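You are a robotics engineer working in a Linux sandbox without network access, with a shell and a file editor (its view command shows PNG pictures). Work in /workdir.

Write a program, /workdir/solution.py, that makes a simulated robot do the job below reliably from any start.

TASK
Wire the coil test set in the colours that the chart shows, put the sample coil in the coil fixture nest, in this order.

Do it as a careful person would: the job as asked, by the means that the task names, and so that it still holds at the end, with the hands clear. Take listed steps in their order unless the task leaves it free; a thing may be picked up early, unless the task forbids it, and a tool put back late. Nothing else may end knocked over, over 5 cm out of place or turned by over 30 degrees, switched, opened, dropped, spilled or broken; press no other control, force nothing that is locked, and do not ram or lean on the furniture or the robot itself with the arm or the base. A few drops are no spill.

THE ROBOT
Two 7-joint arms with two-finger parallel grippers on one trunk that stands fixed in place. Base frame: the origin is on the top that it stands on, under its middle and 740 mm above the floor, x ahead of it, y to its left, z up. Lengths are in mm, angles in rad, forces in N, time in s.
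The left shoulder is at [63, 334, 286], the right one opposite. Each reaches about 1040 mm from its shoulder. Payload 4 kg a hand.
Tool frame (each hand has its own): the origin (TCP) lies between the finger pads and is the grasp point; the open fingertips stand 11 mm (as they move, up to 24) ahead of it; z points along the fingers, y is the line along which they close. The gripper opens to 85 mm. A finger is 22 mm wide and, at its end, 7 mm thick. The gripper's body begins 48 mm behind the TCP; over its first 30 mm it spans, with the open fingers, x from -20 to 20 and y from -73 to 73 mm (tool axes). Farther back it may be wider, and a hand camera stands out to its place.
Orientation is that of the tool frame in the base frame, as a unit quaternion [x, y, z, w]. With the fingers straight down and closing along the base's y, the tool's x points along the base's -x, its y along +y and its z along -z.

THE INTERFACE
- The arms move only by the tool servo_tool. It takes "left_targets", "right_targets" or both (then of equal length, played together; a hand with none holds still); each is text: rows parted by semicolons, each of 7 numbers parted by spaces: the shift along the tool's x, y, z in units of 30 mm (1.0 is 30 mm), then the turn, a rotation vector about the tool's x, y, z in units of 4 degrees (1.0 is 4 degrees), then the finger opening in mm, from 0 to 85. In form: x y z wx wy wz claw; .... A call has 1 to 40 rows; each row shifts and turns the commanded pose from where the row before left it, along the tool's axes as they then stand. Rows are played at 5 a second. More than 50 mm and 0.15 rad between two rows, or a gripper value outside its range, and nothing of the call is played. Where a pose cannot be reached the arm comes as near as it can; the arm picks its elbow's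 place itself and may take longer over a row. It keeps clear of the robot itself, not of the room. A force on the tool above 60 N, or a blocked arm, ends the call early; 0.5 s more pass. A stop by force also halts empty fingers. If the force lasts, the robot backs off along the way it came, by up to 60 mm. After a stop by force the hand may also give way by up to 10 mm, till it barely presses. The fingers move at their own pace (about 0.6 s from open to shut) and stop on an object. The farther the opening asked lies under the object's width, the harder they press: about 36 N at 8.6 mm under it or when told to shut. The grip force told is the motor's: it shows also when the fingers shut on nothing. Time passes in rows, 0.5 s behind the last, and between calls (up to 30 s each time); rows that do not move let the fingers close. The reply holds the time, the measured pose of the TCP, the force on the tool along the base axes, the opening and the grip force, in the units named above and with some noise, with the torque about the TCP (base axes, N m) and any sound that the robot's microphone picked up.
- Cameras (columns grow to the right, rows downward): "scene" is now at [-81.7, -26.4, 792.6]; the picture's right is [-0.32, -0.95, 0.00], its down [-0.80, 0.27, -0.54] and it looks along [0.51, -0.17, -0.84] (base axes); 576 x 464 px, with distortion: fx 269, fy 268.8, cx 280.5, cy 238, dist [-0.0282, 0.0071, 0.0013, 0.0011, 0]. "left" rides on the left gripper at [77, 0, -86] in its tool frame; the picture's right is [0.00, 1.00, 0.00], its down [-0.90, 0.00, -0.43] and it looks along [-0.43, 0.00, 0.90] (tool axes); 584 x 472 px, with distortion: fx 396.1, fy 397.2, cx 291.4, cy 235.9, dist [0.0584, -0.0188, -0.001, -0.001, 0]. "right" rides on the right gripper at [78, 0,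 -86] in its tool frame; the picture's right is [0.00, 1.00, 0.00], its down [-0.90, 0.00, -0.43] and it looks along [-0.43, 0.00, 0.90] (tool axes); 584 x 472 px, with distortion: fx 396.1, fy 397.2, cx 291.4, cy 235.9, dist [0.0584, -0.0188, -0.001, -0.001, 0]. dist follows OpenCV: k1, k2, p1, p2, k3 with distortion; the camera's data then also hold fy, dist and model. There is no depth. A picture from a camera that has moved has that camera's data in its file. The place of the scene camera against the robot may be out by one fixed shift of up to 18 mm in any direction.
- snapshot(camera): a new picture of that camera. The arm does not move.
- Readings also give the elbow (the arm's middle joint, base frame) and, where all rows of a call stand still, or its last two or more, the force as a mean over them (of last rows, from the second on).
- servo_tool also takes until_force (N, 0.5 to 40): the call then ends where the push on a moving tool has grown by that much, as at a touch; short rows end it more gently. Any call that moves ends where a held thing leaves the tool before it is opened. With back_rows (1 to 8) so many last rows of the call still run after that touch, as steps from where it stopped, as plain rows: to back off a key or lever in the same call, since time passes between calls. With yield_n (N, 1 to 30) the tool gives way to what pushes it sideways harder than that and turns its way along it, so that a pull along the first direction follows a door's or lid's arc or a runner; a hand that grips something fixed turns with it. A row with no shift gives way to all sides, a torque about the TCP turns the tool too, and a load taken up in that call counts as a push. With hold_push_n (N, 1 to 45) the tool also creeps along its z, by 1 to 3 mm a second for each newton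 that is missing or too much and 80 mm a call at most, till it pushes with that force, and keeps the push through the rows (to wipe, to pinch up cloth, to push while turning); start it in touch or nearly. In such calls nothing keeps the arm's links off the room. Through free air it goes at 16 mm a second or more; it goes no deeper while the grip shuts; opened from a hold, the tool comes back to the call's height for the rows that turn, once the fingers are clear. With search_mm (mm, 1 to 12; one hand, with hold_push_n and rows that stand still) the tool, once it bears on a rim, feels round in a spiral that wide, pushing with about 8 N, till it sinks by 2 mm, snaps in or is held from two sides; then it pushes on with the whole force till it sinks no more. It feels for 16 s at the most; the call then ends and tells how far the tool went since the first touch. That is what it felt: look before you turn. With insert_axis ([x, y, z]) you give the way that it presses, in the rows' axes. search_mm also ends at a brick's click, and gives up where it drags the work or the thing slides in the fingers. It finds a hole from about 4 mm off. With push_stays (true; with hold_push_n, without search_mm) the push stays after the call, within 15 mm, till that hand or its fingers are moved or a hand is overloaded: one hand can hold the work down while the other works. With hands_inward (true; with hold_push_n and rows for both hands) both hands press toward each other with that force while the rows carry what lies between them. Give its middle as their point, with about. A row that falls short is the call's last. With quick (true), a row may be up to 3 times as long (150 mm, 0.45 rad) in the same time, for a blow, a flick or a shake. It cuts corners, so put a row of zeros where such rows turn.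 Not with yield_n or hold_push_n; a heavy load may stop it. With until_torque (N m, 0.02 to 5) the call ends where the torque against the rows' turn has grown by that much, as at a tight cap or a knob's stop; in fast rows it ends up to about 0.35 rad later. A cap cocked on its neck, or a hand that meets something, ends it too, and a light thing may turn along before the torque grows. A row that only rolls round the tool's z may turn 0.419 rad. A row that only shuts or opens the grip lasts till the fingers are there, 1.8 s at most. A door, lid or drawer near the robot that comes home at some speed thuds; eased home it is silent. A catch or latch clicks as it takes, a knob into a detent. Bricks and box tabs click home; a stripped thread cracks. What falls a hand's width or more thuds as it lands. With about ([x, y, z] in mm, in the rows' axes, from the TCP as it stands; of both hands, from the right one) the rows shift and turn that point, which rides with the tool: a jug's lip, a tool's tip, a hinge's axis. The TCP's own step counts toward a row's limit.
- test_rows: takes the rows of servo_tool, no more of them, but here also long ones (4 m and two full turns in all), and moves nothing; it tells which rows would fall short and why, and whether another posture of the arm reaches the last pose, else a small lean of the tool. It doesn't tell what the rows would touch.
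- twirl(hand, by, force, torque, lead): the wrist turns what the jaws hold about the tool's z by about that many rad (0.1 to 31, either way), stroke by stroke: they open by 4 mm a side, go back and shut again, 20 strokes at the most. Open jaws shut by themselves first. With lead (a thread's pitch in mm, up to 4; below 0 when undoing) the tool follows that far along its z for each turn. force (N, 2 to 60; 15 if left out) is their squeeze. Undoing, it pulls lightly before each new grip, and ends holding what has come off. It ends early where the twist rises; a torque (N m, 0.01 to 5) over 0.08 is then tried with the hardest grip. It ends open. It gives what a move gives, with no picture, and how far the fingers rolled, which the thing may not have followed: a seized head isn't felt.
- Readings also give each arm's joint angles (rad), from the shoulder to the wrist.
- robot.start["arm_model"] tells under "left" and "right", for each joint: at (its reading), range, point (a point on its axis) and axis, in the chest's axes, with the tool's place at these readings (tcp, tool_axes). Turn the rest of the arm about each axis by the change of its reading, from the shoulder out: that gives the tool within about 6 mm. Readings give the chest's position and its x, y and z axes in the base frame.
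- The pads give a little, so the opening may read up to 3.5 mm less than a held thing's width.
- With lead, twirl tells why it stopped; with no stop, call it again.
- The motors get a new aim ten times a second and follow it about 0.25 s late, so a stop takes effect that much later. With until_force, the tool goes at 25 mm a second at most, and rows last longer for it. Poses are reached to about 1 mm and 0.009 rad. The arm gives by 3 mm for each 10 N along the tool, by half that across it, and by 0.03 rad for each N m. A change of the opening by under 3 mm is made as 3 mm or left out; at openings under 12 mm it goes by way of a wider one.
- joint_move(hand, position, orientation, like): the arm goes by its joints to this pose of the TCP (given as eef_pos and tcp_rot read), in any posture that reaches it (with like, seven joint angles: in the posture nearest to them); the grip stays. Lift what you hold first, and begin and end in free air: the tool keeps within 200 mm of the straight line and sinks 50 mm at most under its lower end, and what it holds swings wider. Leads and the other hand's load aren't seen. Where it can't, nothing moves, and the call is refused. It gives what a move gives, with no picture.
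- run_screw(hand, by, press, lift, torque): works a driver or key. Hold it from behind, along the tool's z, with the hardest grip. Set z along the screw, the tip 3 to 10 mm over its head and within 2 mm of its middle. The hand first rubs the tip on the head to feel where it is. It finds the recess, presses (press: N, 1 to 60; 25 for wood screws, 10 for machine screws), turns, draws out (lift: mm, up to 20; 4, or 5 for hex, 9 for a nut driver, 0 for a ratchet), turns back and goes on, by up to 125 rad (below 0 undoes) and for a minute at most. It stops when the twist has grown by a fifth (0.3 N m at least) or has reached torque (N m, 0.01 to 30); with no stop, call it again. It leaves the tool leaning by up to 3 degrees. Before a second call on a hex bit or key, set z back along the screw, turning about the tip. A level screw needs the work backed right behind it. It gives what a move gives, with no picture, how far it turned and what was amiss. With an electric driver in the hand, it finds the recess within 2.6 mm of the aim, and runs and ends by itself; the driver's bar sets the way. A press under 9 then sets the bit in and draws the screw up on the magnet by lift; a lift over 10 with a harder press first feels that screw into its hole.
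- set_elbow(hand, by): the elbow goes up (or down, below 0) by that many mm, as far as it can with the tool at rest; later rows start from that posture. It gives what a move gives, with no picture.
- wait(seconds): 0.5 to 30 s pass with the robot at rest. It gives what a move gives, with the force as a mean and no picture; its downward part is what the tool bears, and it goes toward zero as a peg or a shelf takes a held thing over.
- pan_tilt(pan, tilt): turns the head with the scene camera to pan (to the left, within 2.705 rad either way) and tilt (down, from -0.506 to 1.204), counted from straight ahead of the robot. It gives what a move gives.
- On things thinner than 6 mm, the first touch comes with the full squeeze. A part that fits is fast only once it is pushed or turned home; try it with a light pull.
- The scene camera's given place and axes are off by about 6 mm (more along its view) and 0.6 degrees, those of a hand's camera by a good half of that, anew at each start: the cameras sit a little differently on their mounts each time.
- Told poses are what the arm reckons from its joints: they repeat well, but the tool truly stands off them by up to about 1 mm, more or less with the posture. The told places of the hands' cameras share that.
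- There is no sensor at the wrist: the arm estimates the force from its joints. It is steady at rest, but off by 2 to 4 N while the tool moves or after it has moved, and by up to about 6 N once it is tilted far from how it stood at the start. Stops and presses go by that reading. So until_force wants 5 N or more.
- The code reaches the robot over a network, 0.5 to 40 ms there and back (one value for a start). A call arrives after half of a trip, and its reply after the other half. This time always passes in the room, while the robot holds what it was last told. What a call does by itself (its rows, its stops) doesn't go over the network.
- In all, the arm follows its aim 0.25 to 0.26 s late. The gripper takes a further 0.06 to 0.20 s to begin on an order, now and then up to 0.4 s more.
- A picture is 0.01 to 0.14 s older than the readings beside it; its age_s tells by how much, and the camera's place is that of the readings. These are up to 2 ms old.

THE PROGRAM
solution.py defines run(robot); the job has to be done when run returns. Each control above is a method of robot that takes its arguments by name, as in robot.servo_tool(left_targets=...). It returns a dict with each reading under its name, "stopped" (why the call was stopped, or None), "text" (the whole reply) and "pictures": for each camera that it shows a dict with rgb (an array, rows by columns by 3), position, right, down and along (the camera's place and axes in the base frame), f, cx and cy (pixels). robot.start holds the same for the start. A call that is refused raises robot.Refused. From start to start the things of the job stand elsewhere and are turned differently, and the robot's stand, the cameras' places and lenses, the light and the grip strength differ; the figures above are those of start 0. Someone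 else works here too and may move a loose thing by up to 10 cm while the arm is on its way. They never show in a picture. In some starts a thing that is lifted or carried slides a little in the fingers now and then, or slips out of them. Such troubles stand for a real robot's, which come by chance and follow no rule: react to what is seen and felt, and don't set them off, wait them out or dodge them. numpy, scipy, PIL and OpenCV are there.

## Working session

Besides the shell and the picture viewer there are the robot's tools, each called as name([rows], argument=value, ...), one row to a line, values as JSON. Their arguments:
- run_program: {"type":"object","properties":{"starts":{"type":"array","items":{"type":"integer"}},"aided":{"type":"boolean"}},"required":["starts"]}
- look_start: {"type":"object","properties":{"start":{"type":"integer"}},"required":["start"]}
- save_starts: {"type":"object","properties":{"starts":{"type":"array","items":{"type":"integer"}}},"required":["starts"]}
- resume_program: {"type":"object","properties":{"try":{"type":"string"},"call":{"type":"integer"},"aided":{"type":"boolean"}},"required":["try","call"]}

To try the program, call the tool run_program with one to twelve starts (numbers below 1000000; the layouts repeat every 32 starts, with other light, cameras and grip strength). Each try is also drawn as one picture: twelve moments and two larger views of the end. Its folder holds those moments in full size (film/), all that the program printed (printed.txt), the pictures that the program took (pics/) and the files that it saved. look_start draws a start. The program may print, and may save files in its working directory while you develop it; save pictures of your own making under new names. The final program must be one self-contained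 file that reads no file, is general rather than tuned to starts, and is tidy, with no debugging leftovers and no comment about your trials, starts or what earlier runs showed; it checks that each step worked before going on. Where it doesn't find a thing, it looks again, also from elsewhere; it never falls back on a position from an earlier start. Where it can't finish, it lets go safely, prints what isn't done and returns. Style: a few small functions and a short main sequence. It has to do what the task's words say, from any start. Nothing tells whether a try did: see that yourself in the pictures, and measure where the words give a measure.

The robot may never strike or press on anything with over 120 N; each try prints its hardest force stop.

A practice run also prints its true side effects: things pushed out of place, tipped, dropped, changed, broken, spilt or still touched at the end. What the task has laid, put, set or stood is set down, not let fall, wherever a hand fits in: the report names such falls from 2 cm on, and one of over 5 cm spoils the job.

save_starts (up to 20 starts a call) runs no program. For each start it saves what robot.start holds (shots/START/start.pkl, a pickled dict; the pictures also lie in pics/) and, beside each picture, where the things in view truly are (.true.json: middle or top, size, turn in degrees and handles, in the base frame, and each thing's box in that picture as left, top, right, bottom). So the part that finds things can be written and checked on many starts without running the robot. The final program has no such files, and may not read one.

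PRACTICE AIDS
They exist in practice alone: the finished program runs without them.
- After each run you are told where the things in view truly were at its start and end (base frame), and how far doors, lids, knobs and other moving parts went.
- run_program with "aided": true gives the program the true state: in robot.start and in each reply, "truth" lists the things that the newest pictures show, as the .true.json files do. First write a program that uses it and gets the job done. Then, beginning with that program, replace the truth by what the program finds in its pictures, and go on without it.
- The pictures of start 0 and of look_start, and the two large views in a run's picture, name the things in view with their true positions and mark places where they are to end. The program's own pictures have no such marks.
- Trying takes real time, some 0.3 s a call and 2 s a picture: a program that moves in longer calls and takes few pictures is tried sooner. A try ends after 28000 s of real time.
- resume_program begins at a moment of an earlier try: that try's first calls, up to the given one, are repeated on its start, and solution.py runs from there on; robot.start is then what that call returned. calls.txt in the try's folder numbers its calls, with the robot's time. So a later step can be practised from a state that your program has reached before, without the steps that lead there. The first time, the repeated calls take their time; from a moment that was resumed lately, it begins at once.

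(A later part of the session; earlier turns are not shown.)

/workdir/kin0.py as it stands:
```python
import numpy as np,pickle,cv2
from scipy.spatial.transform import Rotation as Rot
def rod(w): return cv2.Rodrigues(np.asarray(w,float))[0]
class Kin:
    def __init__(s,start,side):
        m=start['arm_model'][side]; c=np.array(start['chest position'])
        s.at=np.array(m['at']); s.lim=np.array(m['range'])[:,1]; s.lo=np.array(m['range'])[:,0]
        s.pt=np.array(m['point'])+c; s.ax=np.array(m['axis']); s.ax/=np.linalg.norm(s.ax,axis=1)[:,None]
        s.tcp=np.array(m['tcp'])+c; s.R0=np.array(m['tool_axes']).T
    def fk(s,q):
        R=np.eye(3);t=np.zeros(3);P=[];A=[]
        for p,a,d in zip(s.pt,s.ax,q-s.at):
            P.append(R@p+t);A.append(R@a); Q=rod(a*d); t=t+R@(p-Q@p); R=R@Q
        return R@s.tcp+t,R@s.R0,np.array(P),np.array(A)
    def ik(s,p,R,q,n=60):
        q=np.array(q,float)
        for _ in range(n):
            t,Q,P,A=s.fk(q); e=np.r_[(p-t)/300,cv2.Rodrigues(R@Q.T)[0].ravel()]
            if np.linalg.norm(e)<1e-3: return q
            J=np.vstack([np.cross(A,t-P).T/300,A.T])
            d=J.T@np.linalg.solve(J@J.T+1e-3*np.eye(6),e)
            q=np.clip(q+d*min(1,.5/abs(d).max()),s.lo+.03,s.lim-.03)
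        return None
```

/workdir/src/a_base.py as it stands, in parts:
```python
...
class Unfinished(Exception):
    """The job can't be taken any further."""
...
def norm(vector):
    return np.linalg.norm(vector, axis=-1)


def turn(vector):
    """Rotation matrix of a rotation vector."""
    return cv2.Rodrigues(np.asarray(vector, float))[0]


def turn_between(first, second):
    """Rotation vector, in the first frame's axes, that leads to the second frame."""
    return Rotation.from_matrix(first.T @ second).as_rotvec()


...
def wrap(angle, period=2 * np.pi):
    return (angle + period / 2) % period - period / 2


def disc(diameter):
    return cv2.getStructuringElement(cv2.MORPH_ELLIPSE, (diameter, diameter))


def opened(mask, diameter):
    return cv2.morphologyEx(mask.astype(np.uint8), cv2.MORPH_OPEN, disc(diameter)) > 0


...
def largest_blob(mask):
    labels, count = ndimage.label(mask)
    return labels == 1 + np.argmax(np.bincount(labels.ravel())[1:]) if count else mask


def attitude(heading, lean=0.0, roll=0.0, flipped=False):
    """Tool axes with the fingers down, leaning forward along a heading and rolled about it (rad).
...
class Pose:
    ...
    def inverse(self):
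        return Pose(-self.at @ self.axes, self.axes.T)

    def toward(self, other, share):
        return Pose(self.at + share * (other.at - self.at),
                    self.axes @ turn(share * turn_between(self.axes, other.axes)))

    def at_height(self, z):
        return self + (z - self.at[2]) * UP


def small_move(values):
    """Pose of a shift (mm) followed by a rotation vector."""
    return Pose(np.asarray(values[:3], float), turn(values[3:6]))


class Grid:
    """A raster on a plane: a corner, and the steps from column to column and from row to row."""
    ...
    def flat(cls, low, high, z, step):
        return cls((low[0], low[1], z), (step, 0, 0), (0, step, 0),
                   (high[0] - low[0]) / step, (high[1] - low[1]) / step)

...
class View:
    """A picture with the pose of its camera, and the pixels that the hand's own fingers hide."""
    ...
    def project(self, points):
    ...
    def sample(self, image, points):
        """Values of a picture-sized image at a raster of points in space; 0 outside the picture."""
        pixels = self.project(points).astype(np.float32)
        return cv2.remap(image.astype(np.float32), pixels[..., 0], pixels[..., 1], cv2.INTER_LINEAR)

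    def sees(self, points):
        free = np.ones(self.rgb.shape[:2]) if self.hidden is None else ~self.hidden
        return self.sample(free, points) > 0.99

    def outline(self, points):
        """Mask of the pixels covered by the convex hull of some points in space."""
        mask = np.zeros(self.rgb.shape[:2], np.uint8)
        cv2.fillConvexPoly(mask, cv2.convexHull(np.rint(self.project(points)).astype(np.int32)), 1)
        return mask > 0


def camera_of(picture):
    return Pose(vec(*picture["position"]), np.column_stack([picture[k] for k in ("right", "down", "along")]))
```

View /workdir/v/a.png

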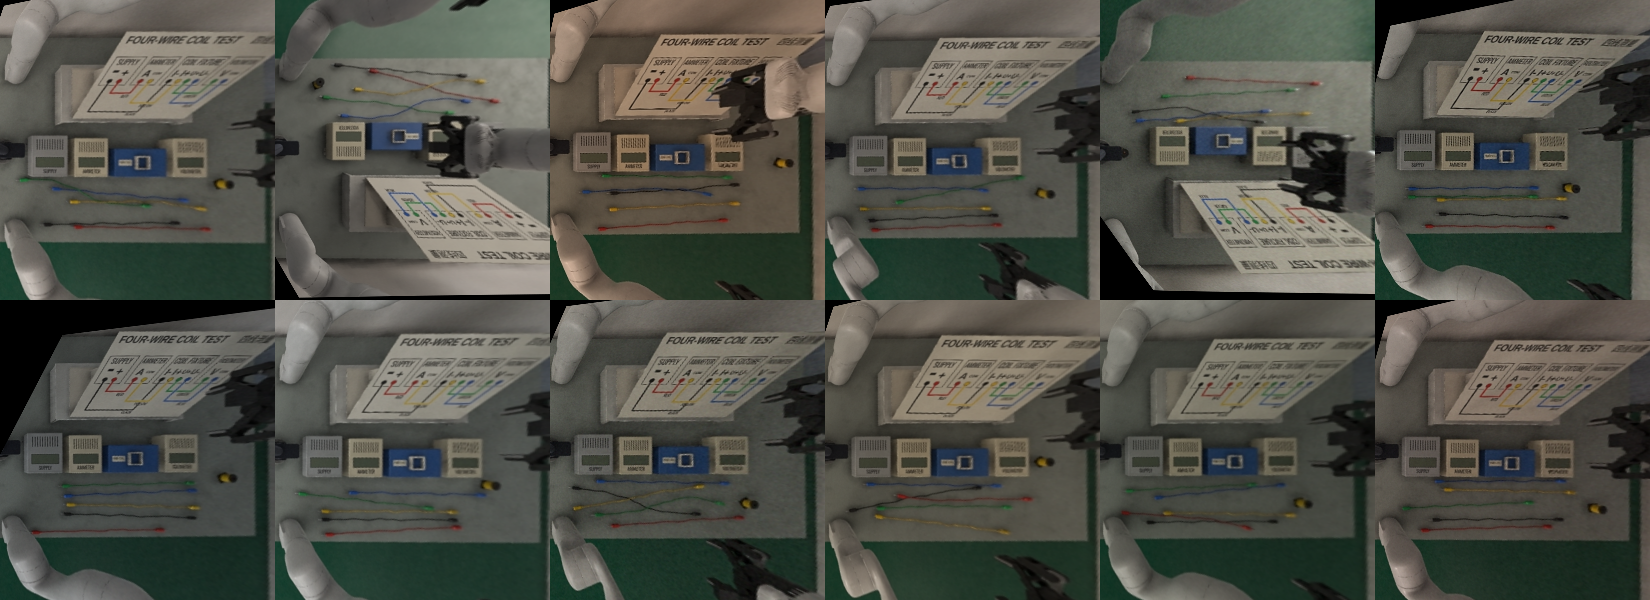

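```bash
cd /workdir; cat > src/b_hand.py <<'E'


# ---------------------------------------------------------------- the arm

UPPER_ARM, FOREARM, WRIST_TO_TCP = 421.0, 314.5, 309.5
JOINT_LIMITS = vec(2.9, 2.1, 2.6, 2.47, 2.5, 1.95, 2.9)  # a little inside the true ones
SWIVELS = np.radians(np.arange(-60, 61, 10))
FINGER_HALF_WIDTH = 11.0
FINGER_THICKNESS = 7.5
# Sections through a finger and its links: distance from the tip, half width, thickness.
FINGER_SECTIONS = ((0, 11, 7.5), (18, 11, 8.5), (30, 12, 17), (42, 14, 28), (52, 19, 33))


def tip_reach(opening):
    """How far the fingertips stand ahead of the TCP at an opening."""
    return np.sqrt(57.5 ** 2 - (opening / 2 - 5.7) ** 2) - 33.2


def box_corners(xs, ys, zs):
    return np.array(list(product(xs, ys, zs)), float)


def finger_sections(opening, side):
    """Corners of each section through one finger, in tool axes."""
    return [box_corners((-half, half), (side * opening / 2, side * (opening / 2 + thick)),
                        (tip_reach(opening) - back,)) for back, half, thick in FINGER_SECTIONS]


def hand_points(opening):
    """Points on the outside of the fingers, the gripper's body and the camera, in tool axes."""
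    parts = []
    for side in (-1, 1):
        sections = finger_sections(opening, side) + [box_corners((-19, 19), (side * 20, side * 67), (-66,))]
        parts += [a + share * (b - a) for a, b in zip(sections, sections[1:]) for share in (0, 0.33, 0.67)]
    parts.append(box_corners((-20, 0, 20), (-67, -33, 0, 33, 67), (-66, -85)))
    parts.append(box_corners((-40, 0, 40), (-44, 0, 44), (-85, -140)))
    parts.append(box_corners((60, 96), (-47, -16, 16, 47), (-78, -115)))
    return np.vstack(parts)


def euler_zyz(matrices):
    """Angles of z-y-z turns, the middle one positive, for a stack of rotation matrices."""
    return (np.arctan2(matrices[:, 1, 2], matrices[:, 0, 2]), np.arccos(np.clip(matrices[:, 2, 2], -1, 1)),
            np.arctan2(matrices[:, 2, 1], -matrices[:, 2, 0]))


def postures(shoulder, mirror, pose):
    """Joint angles that reach a pose (base frame) for each swivel of the elbow, and the strain of each."""
    line = pose((0, 0, -WRIST_TO_TCP)) - shoulder
    span = norm(line)
    if not 230 < span < UPPER_ARM + FOREARM - 5:
        return np.zeros((len(SWIVELS), 7)), np.full(len(SWIVELS), np.inf)
    line = line / span
    side = np.cross(UP, line) / norm(np.cross(UP, line))
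    hinge = np.outer(np.cos(SWIVELS), side) + np.outer(np.sin(SWIVELS), np.cross(line, side))
    rise = np.arccos((UPPER_ARM ** 2 + span ** 2 - FOREARM ** 2) / (2 * UPPER_ARM * span))
    upper = np.cos(rise) * line + np.sin(rise) * np.cross(line, hinge)
    fore = (span * line - UPPER_ARM * upper) / FOREARM
    q1, q2, q3 = euler_zyz(np.stack([np.cross(hinge, upper), hinge, upper], -1))
    back = np.abs(q3) > 2.0
    q1, q2, q3 = wrap(q1 + np.pi * back), np.where(back, -q2, q2), wrap(q3 + np.pi * back)
    q4 = np.arccos(np.sum(upper * fore, -1))
    q5, q6, q7 = euler_zyz(np.stack([np.cross(hinge, fore), hinge, fore], 1) @ (pose.axes * (-1, -1, 1)))
    joints = np.column_stack([mirror * q1, q2, -mirror * q3, q4, -mirror * q5, q6, -mirror * q7])
    margins = np.column_stack([JOINT_LIMITS - np.abs(joints), q6 - 0.25, upper[:, 2] - 0.05])
    strain = SWIVELS ** 2 + np.sum(np.clip(1 - margins / 0.3, 0, None) ** 2, -1)
    return joints, np.where(margins.min(-1) < 0, np.inf, strain)


class Hand:
    """One arm with its gripper and camera. Poses are given in `frame`."""

    def __init__(self, robot, side, frame):
        self.robot, self.side, self.frame = robot, side, frame
        self.mount = small_move(np.zeros(6))  # the camera's true seat against the told one
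        self.reading, self.claw = robot.start, OPEN
        self.aim = self.pose
        joint = vec(*robot.start["arm_model"][side]["point"][0]) + robot.start["chest position"]
        self.foot, self.shoulder = joint * (1, 1, 0), vec(joint[0], joint[1], robot.start["chest position"][2])

    def read(self, name):
        return self.reading[f"{self.side}_{name}"]

    @property
    def pose(self):
        told = Pose(vec(*self.read("eef_pos")), Rotation.from_quat(self.read("tcp_rot")).as_matrix())
        return self.frame.inverse() @ told

    @property
    def width(self):
        return self.read("gripper_width")

    def shift_frame(self, change):
        self.frame, self.aim = self.frame @ change, change.inverse() @ self.aim

    def plan(self, *poses):
        """The strain of passing through some poses, and the best joint angles for the first."""
        total, first, last = 0.0, None, None
        for pose in poses:
            joints, strain = postures(self.shoulder, 1 if self.side == "right" else -1, self.frame @ pose)
            if last is not None:
                strain = np.where(np.abs(joints - last)[:, [0, 4, 6]].max(-1) < 2.2, strain, np.inf)
            last = joints[np.argmin(strain)]
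            total, first = max(total, strain.min()), last if first is None else first
            if total == np.inf:
                break
        return total, first

    def rows(self, poses, step):
        """Rows that lead from the present aim through the poses, `step` mm at a time at most."""
        rows, last = [], self.aim
        for pose in poses:
            spin = turn_between(last.axes, pose.axes)
            count = int(np.ceil(max(norm(pose.at - last.at) / step, norm(spin) / min(0.14, step / 200), 0.5)))
            for k in range(count):
                shift = (pose.at - last.at) @ last.toward(pose, k / count).axes
                rows.append([*shift / count / 30, *spin / count / np.radians(4), self.claw])
            last = pose
        return rows

    def targets(self, rows):
        return {f"{self.side}_targets": "; ".join(" ".join(f"{v:.4f}" for v in row) for row in rows)}

    def play(self, rows, **options):
        """Play rows; False if the call was stopped."""
        for first in range(0, len(rows), 40):
            self.reading = self.robot.servo_tool(**self.targets(rows[first:first + 40]), **options)
            if self.reading["stopped"]:
                self.aim = self.pose
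                return False
        return True

    def arrived(self, pose):
        return norm(self.pose.at - pose.at) < 4 and norm(turn_between(self.pose.axes, pose.axes)) < 0.04

    def move(self, *poses, step=40.0, **options):
        """Go through the poses on straight lines; True if the hand got to the last one."""
        if not self.play(self.rows(poses, step) + [[0] * 6 + [self.claw]], **options):
            return False
        self.aim = poses[-1] if self.arrived(poses[-1]) or options else self.pose
        return self.arrived(poses[-1])

    def grip(self, opening):
        self.claw = opening
        self.play([[0] * 6 + [opening]])
        return self.width

    def swing(self, pose, joints):
        """Go to a pose in free air by the joints, into the posture nearest to the given one."""
        goal = self.frame @ pose
        try:
            self.reading = self.robot.joint_move(
                hand=self.side, position=goal.at.tolist(), like=joints.tolist(),
                orientation=Rotation.from_matrix(goal.axes).as_quat().tolist())
        except self.robot.Refused:
            return False
        self.aim = pose if self.arrived(pose) else self.pose
        return self.arrived(pose)

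    def travel(self, pose, joints=None):
        """Take the empty hand over everything on the bench to a pose, in a good posture."""
        joints = self.plan(pose)[1] if joints is None else joints
        if np.abs(joints - self.read("joint angles")).max() < 0.9 and min(self.aim.at[2], pose.at[2]) > 80:
            if self.move(pose):
                return True
        if self.aim.at[2] < TRAVEL_Z - 5:
            self.move(self.aim.at_height(TRAVEL_Z))
        high = pose.at_height(max(pose.at[2], TRAVEL_Z))
        if not self.swing(high, joints) and not self.move(high):
            return False
        return self.move(pose)

    def look(self):
        self.reading = self.robot.snapshot(camera=self.side)
        picture = self.reading["pictures"][self.side]
        view = View(picture, self.frame.inverse() @ camera_of(picture) @ self.mount)
        view.hidden = self.finger_mask(view)
        return view

    def finger_mask(self, view):
        hidden = np.zeros(view.rgb.shape[:2], bool)
        for side in (-1, 1):
            sections = finger_sections(self.width, side) + [box_corners((-19, 19), (side * 20, side * 70), (-50,))]
            for near, far in zip(sections, sections[1:]):
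                hidden |= view.outline(self.pose(np.vstack([near, far])))
        return hidden

    def camera_seat(self):
        """The camera's pose in tool axes."""
        told = self.robot.start
        tool = Pose(vec(*told[f"{self.side}_eef_pos"]), Rotation.from_quat(told[f"{self.side}_tcp_rot"]).as_matrix())
        return tool.inverse() @ camera_of(told["pictures"][self.side]) @ self.mount

    def facing(self, point, axes, distance, dip=0.0):
        """The tool pose that shows a point at a distance, `dip` rad under the picture's middle."""
        return Pose(point - axes @ self.camera_seat()(distance * vec(0, np.sin(dip), np.cos(dip))), axes)

    def look_down(self, point, distance):
        """A picture of a point from as straight above as the arm allows, or None."""
        choices = []
        for heading, lean in product(np.radians(np.arange(0, 360, 30)), np.radians([-22, -10, 5, 20])):
            pose = self.facing(point, attitude(heading, lean), distance, dip=-0.12)
            strain, joints = self.plan(pose)
            effort = 0.15 * np.abs(joints - self.read("joint angles")).max()
            if pose.at[2] > 95 and pose((0, 0, -WRIST_TO_TCP))[1] < 120:
                choices.append((strain + effort + 4 * lean, pose, joints))
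        for cost, pose, joints in sorted(choices, key=lambda choice: choice[0])[:3]:
            if cost < np.inf and self.travel(pose, joints):
                return self.look()
        return None
E
cat > src/c_setup.py <<'E'


# ---------------------------------------------------------------- the test set

FIXTURE_HALF_DEPTH = 55.0
SOCKET_COUNT = 10


def spot_layout(picture):
    """A rough bench frame from a scene picture: at the blue fixture's face, on the side of the leads."""
    view = View(picture, camera_of(picture))
    points = Grid.flat((0, -640), (1100, 640), CASE_TOP, 4).points()
    red, green, blue = np.moveaxis(view.sample(view.rgb, points), -1, 0)
    top = largest_blob(opened((blue > 1.5 * red + 5) & (blue > 1.15 * green), 3))
    if top.sum() < 450:
        return None
    middle = np.mean(np.percentile(points[top], (3, 97), axis=0), axis=0)
    warm = (red > 1.7 * green + 8) | (green > 1.6 * blue + 8) & (red > green)
    offset = points[..., 1] - middle[1]
    left, right = (np.any(warm & (np.abs(side * offset - 210) < 150), axis=0).sum() for side in (1, -1))
    if max(left, right) < 1.2 * min(left, right) + 5:
        return None
    axes = turn(UP * (np.pi if left > right else 0.0))
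    return Pose(middle * (1, 1, 0) - FIXTURE_HALF_DEPTH * axes[:, 1], axes)


def find_layout(robot):
    frame = spot_layout(robot.start["pictures"]["scene"])
    for pan in (0.0, -0.4, 0.4):
        if frame is None:
            robot.pan_tilt(pan=pan, tilt=1.0)
            frame = spot_layout(robot.snapshot(camera="scene")["pictures"]["scene"])
    if frame is None:
        raise Unfinished("the test set wasn't found")
    return frame


def park(hand):
    """Lift the spare hand over the chart, out of the other's way."""
    high = hand.aim.at_height(540.0)
    hand.move(high, Pose(hand.frame.inverse()(vec(330, 0.7 * hand.foot[1], 540)), high.axes))


def spot_sockets(view, face):
    """Pixels of the sockets (dark discs round a metal ring) on an upright plane near y = face."""
    grid = Grid((view.camera.at[0] - 320, face, 62), (0.5, 0, 0), (0, 0, -0.5), 1280, 128)
    radius = np.hypot(*(np.indices((49, 49)) - 24)) / 2
    pattern = np.clip(2 * (radius - 8.75), 0, 1) + 0.8 * np.clip(1.3 - 2 * np.abs(radius - 2.85), 0, 1)
    score = cv2.matchTemplate(view.sample(view.rgb.max(-1), grid.points()),
                              cv2.GaussianBlur(pattern.astype(np.float32), (0, 0), 1), cv2.TM_CCOEFF_NORMED)
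    found = []
    for row, column in np.argwhere((score == cv2.dilate(score, disc(31)))[1:-1, 1:-1] & (score[1:-1, 1:-1] > 0.86)) + 1:
        down, across = score[row - 1:row + 2, column], score[row, column - 1:column + 2]
        shift = [0.5 * (a - c) / (a - 2 * b + c - 1e-9) for a, b, c in (down, across)]
        point = grid.point(row + 24 + shift[0], column + 24 + shift[1])
        if view.sees(point + box_corners((-9, 9), (0,), (-9, 9))[None]).all():
            found.append(point)
    return found


def fit_sockets(hand, sightings, places):
    """Fit the row of sockets and the camera's seat to the sightings (told camera, picture, socket, pixel).

    Returns the row's frame, the sockets in that frame and the typical miss in pixels.
    """
    def unpack(values):
        row = Pose(vec(0, values[6], 0), turn(UP * values[7]))
        return row, np.column_stack([values[9:], np.zeros(len(places)), np.full(len(places), values[8])])

    def misses(values):
        row, sockets = unpack(values)
        seen = [View(picture, camera @ small_move(values)).project(row(sockets[index])) - pixel
                for camera, picture, index, pixel in sightings]
        return np.concatenate([*seen, values[:3] / 30, values[3:6] / 0.03, values[6:8] / (100, 0.2)])

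    start = np.r_[np.zeros(6), np.mean(places, 0)[1], 0.0, np.mean(places, 0)[2], np.array(places)[:, 0]]
    fit = least_squares(misses, start, loss="soft_l1", f_scale=0.5, x_scale="jac")
    hand.mount = small_move(fit.x)
    return (*unpack(fit.x), np.median(np.abs(fit.fun)))


def socket_viewpoints(hand):
    """Poses that show the instruments' faces: first from the front, then from all angles."""
    shots = [(0, 0, 30, 330), (0, 0, 42, 200), (-260, 0, 30, 330), (240, 0, 30, 330), (0, 0, 0, 190),
             (0, 45, 20, 220), (0, -45, 20, 220), (-330, 0, 20, 240), (200, 0, 20, 220),
             (-180, 0, 35, 380), (150, 0, 35, 380), (-380, 20, 25, 300), (330, -20, 25, 300)]
    for x, yaw, lean, distance in shots:
        poses = [hand.facing(vec(x, 0, 30), attitude(np.radians(90 + yaw), np.radians(lean), np.radians(roll)),
                             distance, dip=-0.05) for roll in (0, 15, -15, 30, -30)]
        costs = [hand.plan(pose)[0] + 0.3 * k for k, pose in enumerate(poses)]
        if min(costs) < np.inf:
            yield poses[np.argmin(costs)]


def find_sockets(hand):
    """Find all sockets, calibrate the hand's camera on them and set the bench frame by their row."""
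    places, sightings = [], []
    for count, pose in enumerate(socket_viewpoints(hand), 1):
        if not hand.travel(pose):
            continue
        view = hand.look()
        for point in spot_sockets(view, np.mean(places, 0)[1] if places else 0.0):
            gaps = [abs(point[0] - place[0]) for place in places]
            if not gaps or min(gaps) > 24:
                places.append(point)
            index = np.argmin([abs(point[0] - place[0]) for place in places])
            sightings.append((view.camera @ hand.mount.inverse(), view.picture, index, view.project(point)))
        if count < 2 or len(places) < 3:
            continue
        row, sockets, miss = fit_sockets(hand, sightings, places)
        places = list(row(sockets))
        sure = sockets[np.bincount([sighting[2] for sighting in sightings]) > (count < 11)]
        if count >= 9 and len(sure) == SOCKET_COUNT and miss < 0.6:
            hand.shift_frame(row)
            return sure[np.argsort(sure[:, 0])]
    raise Unfinished("the sockets weren't all found")
E
cat > build.sh <<'E'
#!/bin/bash
# build.sh [devfile...]: concatenates the sources and optional dev hooks into solution.py
cd /workdir; cat src/*.py "$@" > solution.py; python3 -m py_compile solution.py
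E
chmod +x build.sh; mkdir -p dev
./build.sh; python3 - <<'E'
import pickle
from solution import *
np.set_printoptions(suppress=True,precision=2,linewidth=150)
for s in range(32):
    d=pickle.load(open(f'shots/{s}/start.pkl','rb')); f=spot_layout(d['pictures']['scene'])
    print(s,None if f is None else (f.at[:2].round().tolist(),round(f.axes[0,0])),end='; ')
from kin0 import Kin
class Rb: pass
for s,side in((0,'right'),(1,'left')):
    rb=Rb(); rb.start=pickle.load(open(f'shots/{s}/start.pkl','rb'))
    h=Hand(rb,side,spot_layout(rb.start['pictures']['scene'])); k=Kin(rb.start,side); print()
    for pose in socket_viewpoints(h):
        c,q=h.plan(pose); t,R,_,_=k.fk(q); g=h.frame@pose
        print(pose.at,round(c,2),q,(t-g.at).round(),norm(turn_between(R,g.axes)).round(3))
E
```

```text
0 ([548.0, -107.0], 1); 1 ([478.0, 107.0], -1); 2 None; 3 ([516.0, -101.0], 1); 4 None; 5 None; 6 ([520.0, -91.0], 1); 7 ([548.0, -109.0], 1); 8 ([520.0, -99.0], 1); 9 ([538.0, -107.0], 1); 10 ([518.0, -103.0], 1); 11 ([526.0, -109.0], 1); 12 ([526.0, -89.0], 1); 13 ([528.0, -101.0], 1); 14 None; 15 ([541.0, -123.0], 1); 16 None; 17 ([524.0, -113.0], 1); 18 ([522.0, -95.0], 1); 19 ([520.0, -111.0], 1); 20 ([534.0, -157.0], 1); 21 ([522.0, -129.0], 1); 22 ([546.0, -81.0], 1); 23 ([512.0, -103.0], 1); 24 ([530.0, -111.0], 1); 25 None; 26 ([562.0, -115.0], 1); 27 None; 28 ([527.0, -101.0], 1); 29 ([512.0, -115.0], 1); 30 ([450.0, 107.0], -1); 31 None; 
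[  -0.53 -151.74  194.08] 0.0 [-0.17  0.59 -0.    1.57 -0.57  1.15 -1.12] [0. 1. 0.] 0.0
[ -0.52 -65.02 103.36] 0.0 [-0.1   0.79 -0.    1.7  -0.92  0.99 -0.81] [0. 1. 0.] 0.0
[-218.05 -151.74  188.63] 0.0 [-0.24  0.34 -0.    2.08 -0.49  1.16 -1.1 ] [0. 1. 0.] 0.0
[ 197.02 -151.74  188.35] 0.0 [-0.13  0.88 -0.    1.03 -0.62  1.13 -1.12] [-0.  1.  0.] 0.0
[ -0.52   4.62 118.8 ] 0.0 [ 0.44  0.72 -0.    1.44 -0.    0.98 -2.01] [-1.  1. -0.] 0.0
[ 32.42 -33.16 137.08] 0.0 [ 0.19  0.86 -0.    1.14 -0.29  1.35 -0.88] [-1.  1.  0.] 0.0
[-33.16 -32.42 137.08] 0.03 [ 0.56  0.48  0.36  1.95 -0.71  0.53 -2.03] [ 3.  3. -2.] 0.0
[-298.99  -59.93  147.77] 0.29 [ 0.21  0.24 -0.    2.33 -0.55  0.83 -1.4 ] [-0.  1.  0.] 0.0
[199.48 -46.37 137.08] 0.0 [ 0.1   1.12 -0.    0.58 -0.35  1.41 -1.62] [-0.  1.  0.] 0.0
[-180.54 -207.72  206.96] 0.0 [-0.49  0.31 -0.    2.06 -0.59  1.16 -0.74] [1. 1. 0.] 0.0
[ 149.46 -207.72  206.96] 0.0 [-0.25  0.98 -0.    0.79 -0.59  1.55 -1.26] [0. 1. 0.] 0.0
[-303.2   -94.09  181.29] 0.02 [ 0.1   0.24 -0.    2.21 -0.41  1.09 -1.12] [-0.  1.  0.] 0.0
[252.24 -93.74 181.02] 0.0 [ 0.05  0.9  -0.    0.99 -0.39  0.89 -1.72] [-0.  1.  0.] 0.0

[   0.92 -152.28  194.69] 0.0 [-0.2   0.45  0.    1.81 -0.59  1.07 -1.03] [ 0. -1.  0.] 0.0
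[  0.84 -65.79 103.61] 0.0 [-0.12  0.69  0.    1.95 -1.    0.91 -0.65] [ 0. -1.  0.] 0.0
[-259.08 -152.28  194.69] 0.0 [-0.12  1.07  0.    0.58 -0.52  1.56 -1.42] [-0. -1.  0.] 0.0
[ 198.26 -152.28  189.32] 0.02 [-0.28  0.25  0.    2.21 -0.48  1.13 -1.05] [ 0. -1.  0.] 0.0
[  0.83   4.2  119.49] 0.0 [ 0.5   0.6   0.    1.68  0.    0.86 -2.07] [-1. -1. -0.] 0.0
[ 33.8  -32.6  137.63] 0.12 [ 0.96  0.45  0.8   2.16 -1.03  0.58 -1.76] [ 7. -5. -4.] 0.0
[-32.6  -33.8  137.63] 0.0 [ 0.21  0.72  0.    1.44 -0.31  1.19 -0.85] [-1. -1.  0.] 0.0
[-297.5   -60.48  147.96] 0.0 [ 0.09  0.96  0.    0.93 -0.39  1.   -1.44] [-0. -1.  0.] 0.0
[172.97 -46.95 134.18] 0.0 [ 0.22  0.38  0.    2.18 -0.54  0.84 -1.41] [-0. -1.  0.] 0.0
[-179.05 -208.26  207.61] 0.0 [-0.27  0.86  0.    1.02 -0.59  1.46 -1.18] [ 0. -1.  0.] 0.0
[ 150.95 -208.26  207.61] 0.0 [-0.55  0.24  0.    2.16 -0.57  1.15 -0.68] [ 1. -1.  0.] 0.0
[-301.57  -94.05  181.51] 0.0 [ 0.05  0.84  0.    1.1  -0.41  0.84 -1.69] [-0. -1.  0.] 0.0
[253.21 -94.65 181.98] 0.11 [ 0.11  0.2   0.    2.27 -0.42  1.07 -1.11] [-0. -1.  0.] 0.0
```

```bash
cd /workdir; python3 - <<'E'
import re
s=open('src/c_setup.py').read()
old=s[s.index("    red, green, blue = np.moveaxis"):s.index("    axes = turn(UP * (np.pi")]
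new='''    flat = view.sample(view.rgb, points)
    red, green, blue = np.moveaxis(flat / np.median(flat[np.abs(points[..., 1]) < 300], axis=0), -1, 0)
    top = largest_blob(opened((blue > 1.5 * red + 0.05) & (blue > 1.15 * green), 3))
    if top.sum() < 450:
        return None
    middle = np.mean(np.percentile(points[top], (3, 97), axis=0), axis=0)
    reddish = red > 1.3 * np.maximum(green, blue) + 0.05
    offset = points[..., 1] - middle[1]
    left, right = (np.any(reddish & (np.abs(side * offset - 220) < 170), axis=0).sum() for side in (1, -1))
    if max(left, right) < 1.2 * min(left, right) + 5:
        return None
'''
open('src/c_setup.py','w').write(s.replace(old,new))
E
./build.sh; python3 - <<'E'
import pickle
src=open('solution.py').read().replace("    if max(left, right) < 1.2","    print(top.sum(),left,right,end=' ')\n    if max(left, right) < 1.2")
exec(src)
for s in range(32):
    d=pickle.load(open(f'shots/{s}/start.pkl','rb')); print(s,end=': '); f=spot_layout(d['pictures']['scene'])
    print(None if f is None else (f.at[:2].round().tolist(),round(f.axes[0,0])),end='; ')
E
```

```text
0: 1266 34 46 ([548.0, -107.0], 1); 1: 1147 21 27 None; 2: 1139 33 121 ([510.0, -87.0], 1); 3: 1163 32 59 ([516.0, -103.0], 1); 4: 1171 21 28 None; 5: 1181 32 131 ([506.0, -83.0], 1); 6: 1186 33 100 ([520.0, -91.0], 1); 7: 1209 34 47 ([548.0, -109.0], 1); 8: 1208 33 57 ([522.0, -97.0], 1); 9: 1219 33 60 ([538.0, -105.0], 1); 10: 1134 31 48 ([520.0, -103.0], 1); 11: 1163 32 106 ([528.0, -111.0], 1); 12: 1208 33 28 None; 13: 1216 33 106 ([528.0, -101.0], 1); 14: 1176 33 125 ([518.0, -99.0], 1); 15: 1204 34 26 None; 16: 1204 33 111 ([522.0, -95.0], 1); 17: 1209 33 111 ([524.0, -113.0], 1); 18: 1209 33 76 ([522.0, -97.0], 1); 19: 1209 33 92 ([522.0, -113.0], 1); 20: 1202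 33 98 ([534.0, -157.0], 1); 21: 1159 32 40 None; 22: 1212 33 25 None; 23: 1118 31 89 ([514.0, -103.0], 1); 24: 1194 33 36 None; 25: 1061 53 29 ([462.0, 101.0], -1); 26: 1197 34 116 ([562.0, -113.0], 1); 27: 1139 33 70 ([522.0, -87.0], 1); 28: 1218 33 25 None; 29: 1163 32 79 ([512.0, -115.0], 1); 30: 1061 26 26 None; 31: 1217 33 104 ([582.0, -159.0], 1); 
```

```bash
cd /workdir; python3 - <<'E'
s=open('src/c_setup.py').read()
old=s[s.index("    reddish = "):s.index("    axes = turn(UP * (np.pi")]
new='''    printed = np.abs(np.gradient(np.log(green + 0.1), axis=1)) > 0.08  # the chart has many edges across the row
    beside = [np.all(np.abs(points - middle - (50, side * 250, 0)) < (220, 130, 1), -1) for side in (1, -1)]
    left, right = (printed[area].mean() for area in beside)
    if max(left, right) < 1.5 * min(left, right):
        return None
'''
s=s.replace(old,new).replace("np.pi if left > right else 0.0","0.0 if left > right else np.pi").replace("on the side of the leads","facing the chart")
open('src/c_setup.py','w').write(s)
E
./build.sh; python3 - <<'E'
import pickle
src=open('solution.py').read().replace("    if max(left, right) < 1.5","    print(left.round(3),right.round(3),end=' ')\n    if max(left, right) < 1.5")
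exec(src)
for s in range(32):
    d=pickle.load(open(f'shots/{s}/start.pkl','rb')); print(s,end=': '); f=spot_layout(d['pictures']['scene'])
    print(None if f is None else (round(f.axes[0,0])),end='; ')
E
```

```text
0: 0.152 0.007 1; 1: 0.025 0.162 -1; 2: 0.228 0.021 1; 3: 0.182 0.042 1; 4: 0.008 0.169 -1; 5: 0.227 0.043 1; 6: 0.192 0.013 1; 7: 0.139 0.012 1; 8: 0.192 0.065 1; 9: 0.16 0.007 1; 10: 0.137 0.016 1; 11: 0.186 0.014 1; 12: 0.163 0.034 1; 13: 0.186 0.068 1; 14: 0.194 0.029 1; 15: 0.154 0.031 1; 16: 0.216 0.027 1; 17: 0.216 0.035 1; 18: 0.166 0.01 1; 19: 0.205 0.024 1; 20: 0.194 0.015 1; 21: 0.181 0.058 1; 22: 0.146 0.009 1; 23: 0.198 0.02 1; 24: 0.154 0.012 1; 25: 0.036 0.19 -1; 26: 0.181 0.032 1; 27: 0.198 0.04 1; 28: 0.158 0.017 1; 29: 0.175 0.023 1; 30: 0.02 0.167 -1; 31: 0.233 0.038 1; 
```

```bash
cd /workdir; cat > dev/collect.py <<'E'


def run(robot):
    import pickle
    np.set_printoptions(suppress=True, precision=2, linewidth=150)
    def save(name, view):
        if view is None: print('NO VIEW', name); return
        pickle.dump(dict(picture=view.picture, at=view.camera.at, axes=view.camera.axes, hidden=view.hidden, frame=(hand.frame.at, hand.frame.axes),
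                         truth=hand.reading.get('truth'), pose=(hand.pose.at, hand.pose.axes)), open(name + '.pkl', 'wb'))
        print(name, hand.pose.at, hand.read('joint angles'), hand.reading['clock'])
    frame = find_layout(robot)
    sides = ('right', 'left') if frame.axes[0, 0] > 0 else ('left', 'right')
    hand, spare = (Hand(robot, side, frame) for side in sides)
    park(spare)
    sockets = find_sockets(hand)
    print(hand.frame(sockets).T, hand.mount.at, Rotation.from_matrix(hand.mount.axes).as_rotvec() * 1000, hand.reading['clock'])
    for k, (x, y, z, lean) in enumerate([(-50, -130, 220, 65), (-50, -60, 260, 55)]):
        hand.travel(Pose(vec(x, y, z), attitude(np.pi / 2, np.radians(lean)))); save('chart%d' % k, hand.look())
    for k, x in enumerate((-330, -50, 230, 400 if sides[0] == 'right' else 330)):
        save('survey%d' % k, hand.look_down(vec(x, -140, 0), 380))
    save('nest', hand.look_down(vec(0, 55, 62), 220))
    coil = [t for t in robot.start['truth'] if t['name'] == 'sample coil'][0]
    at = hand.frame.inverse()(vec(*coil['centre']))
    save('coil', hand.look_down(at, 220))
    if sides[0] == 'right':
        hand.travel(Pose(hand.frame.inverse()(vec(500, -150, 330)), attitude(np.pi / 2, 0))); hand.grip(22)
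        spare.frame = hand.frame; spare.aim = spare.pose
        spare.move(Pose(hand.frame.inverse()(vec(400, 60, 480)), attitude(-np.pi / 3, np.radians(40))))
        main, hand = hand, spare
        save('grip0', spare.look()); 
        main.move(Pose(main.aim.at, attitude(np.pi * 1.17, 0))); save('grip1', spare.look()); print(main.pose)
        main.move(Pose(main.aim.at, attitude(np.pi * .67, 0))); save('grip2', spare.look()); print(main.pose)
E
./build.sh dev/collect.py
```

```text
(no output)
```

run_program(starts=[26,4,12], aided=true)

```text
start 26: the program crashed; ended at 8 s after 4 calls; force stops 0; side effects: none; picture: runs/008_start26/film.png
truly, at the start (base frame, mm): red lead middle [471.0, -332.0, 2.0]; red plug middle [204.0, -316.0, 7.0], turned 87.0 degrees; red plug middle [738.0, -348.0, 7.0], turned -93.0 degrees; black lead middle [429.0, -186.0, 6.0]; black plug middle [170.0, -183.0, 7.0], turned 10.0 degrees; black plug middle [689.0, -169.0, 7.0], turned 77.0 degrees; yellow lead middle [572.0, -288.0, 2.0]; yellow plug middle [306.0, -268.0, 7.0], turned 91.0 degrees; yellow plug middle [837.0, -320.0, 7.0], turned -97.0 degrees; green lead middle [537.0, -190.0, 3.0]; green plug middle [279.0, -254.0, 7.0], turned 101.0 degrees; green plug middle [796.0, -138.0, 7.0], turned -88.0 degrees; blue lead middle [518.0, -228.0, 5.0]; blue plug middle [289.0, -127.0, 7.0], turned 44.0 degrees; blue plug middle [732.0, -159.0, 7.0], turned -33.0 degrees; sample coil middle [880.0, -148.0, 21.0], turned 79.0 degrees
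truly, at the end (base frame, mm): red lead middle [471.0, -332.0, 2.0]; red plug middle [204.0, -316.0, 7.0], turned 87.0 degrees; red plug middle [738.0, -348.0, 7.0], turned -93.0 degrees; black lead middle [429.0, -186.0, 6.0]; black plug middle [170.0, -183.0, 7.0], turned 10.0 degrees; black plug middle [689.0, -169.0, 7.0], turned 77.0 degrees; yellow lead middle [572.0, -288.0, 2.0]; yellow plug middle [306.0, -268.0, 7.0], turned 91.0 degrees; yellow plug middle [837.0, -320.0, 7.0], turned -97.0 degrees; green lead middle [537.0, -190.0, 3.0]; green plug middle [279.0, -254.0, 7.0], turned 101.0 degrees; green plug middle [796.0, -138.0, 7.0], turned -88.0 degrees; blue lead middle [518.0, -228.0, 5.0]; blue plug middle [289.0, -127.0, 7.0], turned 44.0 degrees; blue plug middle [732.0, -159.0, 7.0], turned -33.0 degrees; sample coil middle [880.0, -148.0, 21.0], turned 79.0 degrees
Traceback (most recent call last):
  File "solution.py", line 527, in run
    sockets = find_sockets(hand)
  File "solution.py", line 497, in find_sockets
    view = hand.look()
  File "solution.py", line 362, in look
    view.hidden = self.finger_mask(view)
                  ~~~~~~~~~~~~~~~~^^^^^^
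  File "solution.py", line 368, in finger_mask
    sections = finger_sections(self.width, side) + [box_corners((-19, 19), (side * 20, side * 70), (-50,))]
                               ^^^^^^^^^^
  File "solution.py", line 276, in width
    return self.read("gripper_width")
           ~~~~~~~~~^^^^^^^^^^^^^^^^^
  File "solution.py", line 267, in read
    return self.reading[f"{self.side}_{name}"]
           ~~~~~~~~~~~~^^^^^^^^^^^^^^^^^^^^^^^
KeyError: 'right_gripper_width'

start 4: the program crashed; ended at 7 s after 4 calls; force stops 0; side effects: none; picture: runs/008_start4/film.png
truly, at the start (base frame, mm): red lead middle [645.0, 296.0, 2.0]; red plug middle [912.0, 284.0, 7.0], turned -93.0 degrees; red plug middle [379.0, 308.0, 7.0], turned 87.0 degrees; black lead middle [415.0, 161.0, 3.0]; black plug middle [678.0, 124.0, 7.0], turned -95.0 degrees; black plug middle [152.0, 166.0, 7.0], turned 97.0 degrees; yellow lead middle [603.0, 146.0, 3.0]; yellow plug middle [870.0, 158.0, 7.0], turned -88.0 degrees; yellow plug middle [337.0, 127.0, 7.0], turned 94.0 degrees; green lead middle [541.0, 243.0, 2.0]; green plug middle [275.0, 230.0, 7.0], turned 93.0 degrees; blue lead middle [433.0, 150.0, 2.0]; blue plug middle [699.0, 168.0, 7.0], turned -86.0 degrees; blue plug middle [168.0, 128.0, 7.0], turned 94.0 degrees; sample coil middle [98.0, -4.0, 21.0], turned -117.0 degrees; coil fixture nest top [470.0, 45.0, 62.0], turned 180.0 degrees
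truly, at the end (base frame, mm): red lead middle [645.0, 296.0, 2.0]; red plug middle [912.0, 284.0, 7.0], turned -93.0 degrees; red plug middle [379.0, 308.0, 7.0], turned 87.0 degrees; black lead middle [415.0, 161.0, 3.0]; black plug middle [678.0, 124.0, 7.0], turned -95.0 degrees; black plug middle [152.0, 166.0, 7.0], turned 97.0 degrees; yellow lead middle [603.0, 146.0, 3.0]; yellow plug middle [870.0, 158.0, 7.0], turned -88.0 degrees; yellow plug middle [337.0, 127.0, 7.0], turned 94.0 degrees; green lead middle [541.0, 243.0, 2.0]; green plug middle [275.0, 230.0, 7.0], turned 93.0 degrees; blue lead middle [433.0, 150.0, 2.0]; blue plug middle [699.0, 168.0, 7.0], turned -86.0 degrees; blue plug middle [168.0, 128.0, 7.0], turned 94.0 degrees; sample coil middle [98.0, -4.0, 21.0], turned -117.0 degrees; coil fixture nest top [470.0, 45.0, 62.0], turned 180.0 degrees
Traceback (most recent call last):
  File "solution.py", line 527, in run
    sockets = find_sockets(hand)
  File "solution.py", line 497, in find_sockets
    view = hand.look()
  File "solution.py", line 362, in look
    view.hidden = self.finger_mask(view)
                  ~~~~~~~~~~~~~~~~^^^^^^
  File "solution.py", line 368, in finger_mask
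    sections = finger_sections(self.width, side) + [box_corners((-19, 19), (side * 20, side * 70), (-50,))]
                               ^^^^^^^^^^
  File "solution.py", line 276, in width
    return self.read("gripper_width")
           ~~~~~~~~~^^^^^^^^^^^^^^^^^
  File "solution.py", line 267, in read
    return self.reading[f"{self.side}_{name}"]
           ~~~~~~~~~~~~^^^^^^^^^^^^^^^^^^^^^^^
KeyError: 'left_gripper_width'

start 12: the program crashed; ended at 13 s after 4 calls; force stops 0; side effects: none; picture: runs/008_start12/film.png
truly, at the start (base frame, mm): red lead middle [582.0, -280.0, 2.0]; red plug middle [322.0, -342.0, 7.0], turned 99.0 degrees; red plug middle [842.0, -220.0, 7.0], turned -77.0 degrees; black lead middle [456.0, -303.0, 3.0]; black plug middle [206.0, -314.0, 7.0], turned 117.0 degrees; black plug middle [704.0, -293.0, 7.0], turned -59.0 degrees; yellow lead middle [373.0, -218.0, 3.0]; yellow plug middle [111.0, -259.0, 7.0], turned 95.0 degrees; yellow plug middle [631.0, -152.0, 7.0], turned -76.0 degrees; green lead middle [547.0, -135.0, 2.0]; green plug middle [280.0, -126.0, 7.0], turned 88.0 degrees; green plug middle [813.0, -143.0, 7.0], turned -92.0 degrees; blue lead middle [552.0, -185.0, 2.0]; blue plug middle [285.0, -190.0, 7.0], turned 92.0 degrees; blue plug middle [819.0, -181.0, 7.0], turned -89.0 degrees; sample coil middle [819.0, -300.0, 21.0], turned -126.0 degrees
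truly, at the end (base frame, mm): red lead middle [582.0, -280.0, 2.0]; red plug middle [322.0, -342.0, 7.0], turned 99.0 degrees; red plug middle [842.0, -220.0, 7.0], turned -77.0 degrees; black lead middle [456.0, -303.0, 3.0]; black plug middle [206.0, -314.0, 7.0], turned 117.0 degrees; black plug middle [704.0, -293.0, 7.0], turned -59.0 degrees; yellow lead middle [373.0, -218.0, 3.0]; yellow plug middle [111.0, -259.0, 7.0], turned 95.0 degrees; yellow plug middle [631.0, -152.0, 7.0], turned -76.0 degrees; green lead middle [547.0, -135.0, 2.0]; green plug middle [280.0, -126.0, 7.0], turned 88.0 degrees; green plug middle [813.0, -143.0, 7.0], turned -92.0 degrees; blue lead middle [552.0, -185.0, 2.0]; blue plug middle [285.0, -190.0, 7.0], turned 92.0 degrees; blue plug middle [819.0, -181.0, 7.0], turned -89.0 degrees; sample coil middle [819.0, -300.0, 21.0], turned -126.0 degrees
Traceback (most recent call last):
  File "solution.py", line 527, in run
    sockets = find_sockets(hand)
  File "solution.py", line 497, in find_sockets
    view = hand.look()
  File "solution.py", line 362, in look
    view.hidden = self.finger_mask(view)
                  ~~~~~~~~~~~~~~~~^^^^^^
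  File "solution.py", line 368, in finger_mask
    sections = finger_sections(self.width, side) + [box_corners((-19, 19), (side * 20, side * 70), (-50,))]
                               ^^^^^^^^^^
  File "solution.py", line 276, in width
    return self.read("gripper_width")
           ~~~~~~~~~^^^^^^^^^^^^^^^^^
  File "solution.py", line 267, in read
    return self.reading[f"{self.side}_{name}"]
           ~~~~~~~~~~~~^^^^^^^^^^^^^^^^^^^^^^^
KeyError: 'right_gripper_width'
```

```bash
cd /workdir; ls runs; for r in runs/*_start{26,4,12}; do cat $r/printed.txt | cut -c1-170; done
```

```text
003_start17
004_start0
005_start0
006_start0
007_start0
008_start12
008_start26
008_start4
Traceback (most recent call last):
  File "solution.py", line 527, in run
    sockets = find_sockets(hand)
  File "solution.py", line 497, in find_sockets
    view = hand.look()
  File "solution.py", line 362, in look
    view.hidden = self.finger_mask(view)
                  ~~~~~~~~~~~~~~~~^^^^^^
  File "solution.py", line 368, in finger_mask
    sections = finger_sections(self.width, side) + [box_corners((-19, 19), (side * 20, side * 70), (-50,))]
                               ^^^^^^^^^^
  File "solution.py", line 276, in width
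    return self.read("gripper_width")
           ~~~~~~~~~^^^^^^^^^^^^^^^^^
  File "solution.py", line 267, in read
    return self.reading[f"{self.side}_{name}"]
           ~~~~~~~~~~~~^^^^^^^^^^^^^^^^^^^^^^^
KeyError: 'right_gripper_width'
Traceback (most recent call last):
  File "solution.py", line 527, in run
    sockets = find_sockets(hand)
  File "solution.py", line 497, in find_sockets
    view = hand.look()
  File "solution.py", line 362, in look
    view.hidden = self.finger_mask(view)
                  ~~~~~~~~~~~~~~~~^^^^^^
  File "solution.py", line 368, in finger_mask
    sections = finger_sections(self.width, side) + [box_corners((-19, 19), (side * 20, side * 70), (-50,))]
                               ^^^^^^^^^^
  File "solution.py", line 276, in width
    return self.read("gripper_width")
           ~~~~~~~~~^^^^^^^^^^^^^^^^^
  File "solution.py", line 267, in read
    return self.reading[f"{self.side}_{name}"]
           ~~~~~~~~~~~~^^^^^^^^^^^^^^^^^^^^^^^
KeyError: 'left_gripper_width'
Traceback (most recent call last):
  File "solution.py", line 527, in run
    sockets = find_sockets(hand)
  File "solution.py", line 497, in find_sockets
    view = hand.look()
  File "solution.py", line 362, in look
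    view.hidden = self.finger_mask(view)
                  ~~~~~~~~~~~~~~~~^^^^^^
  File "solution.py", line 368, in finger_mask
    sections = finger_sections(self.width, side) + [box_corners((-19, 19), (side * 20, side * 70), (-50,))]
                               ^^^^^^^^^^
  File "solution.py", line 276, in width
    return self.read("gripper_width")
           ~~~~~~~~~^^^^^^^^^^^^^^^^^
  File "solution.py", line 267, in read
    return self.reading[f"{self.side}_{name}"]
           ~~~~~~~~~~~~^^^^^^^^^^^^^^^^^^^^^^^
KeyError: 'right_gripper_width'
```

```bash
cd /workdir; python3 - <<'E'
s=open('src/b_hand.py').read()
s=s.replace('''        self.reading = self.robot.snapshot(camera=self.side)
        picture = self.reading["pictures"][self.side]
''','''        picture = self.robot.snapshot(camera=self.side)["pictures"][self.side]
''')
open('src/b_hand.py','w').write(s)
E
./build.sh dev/collect.py
```

```text
(no output)
```

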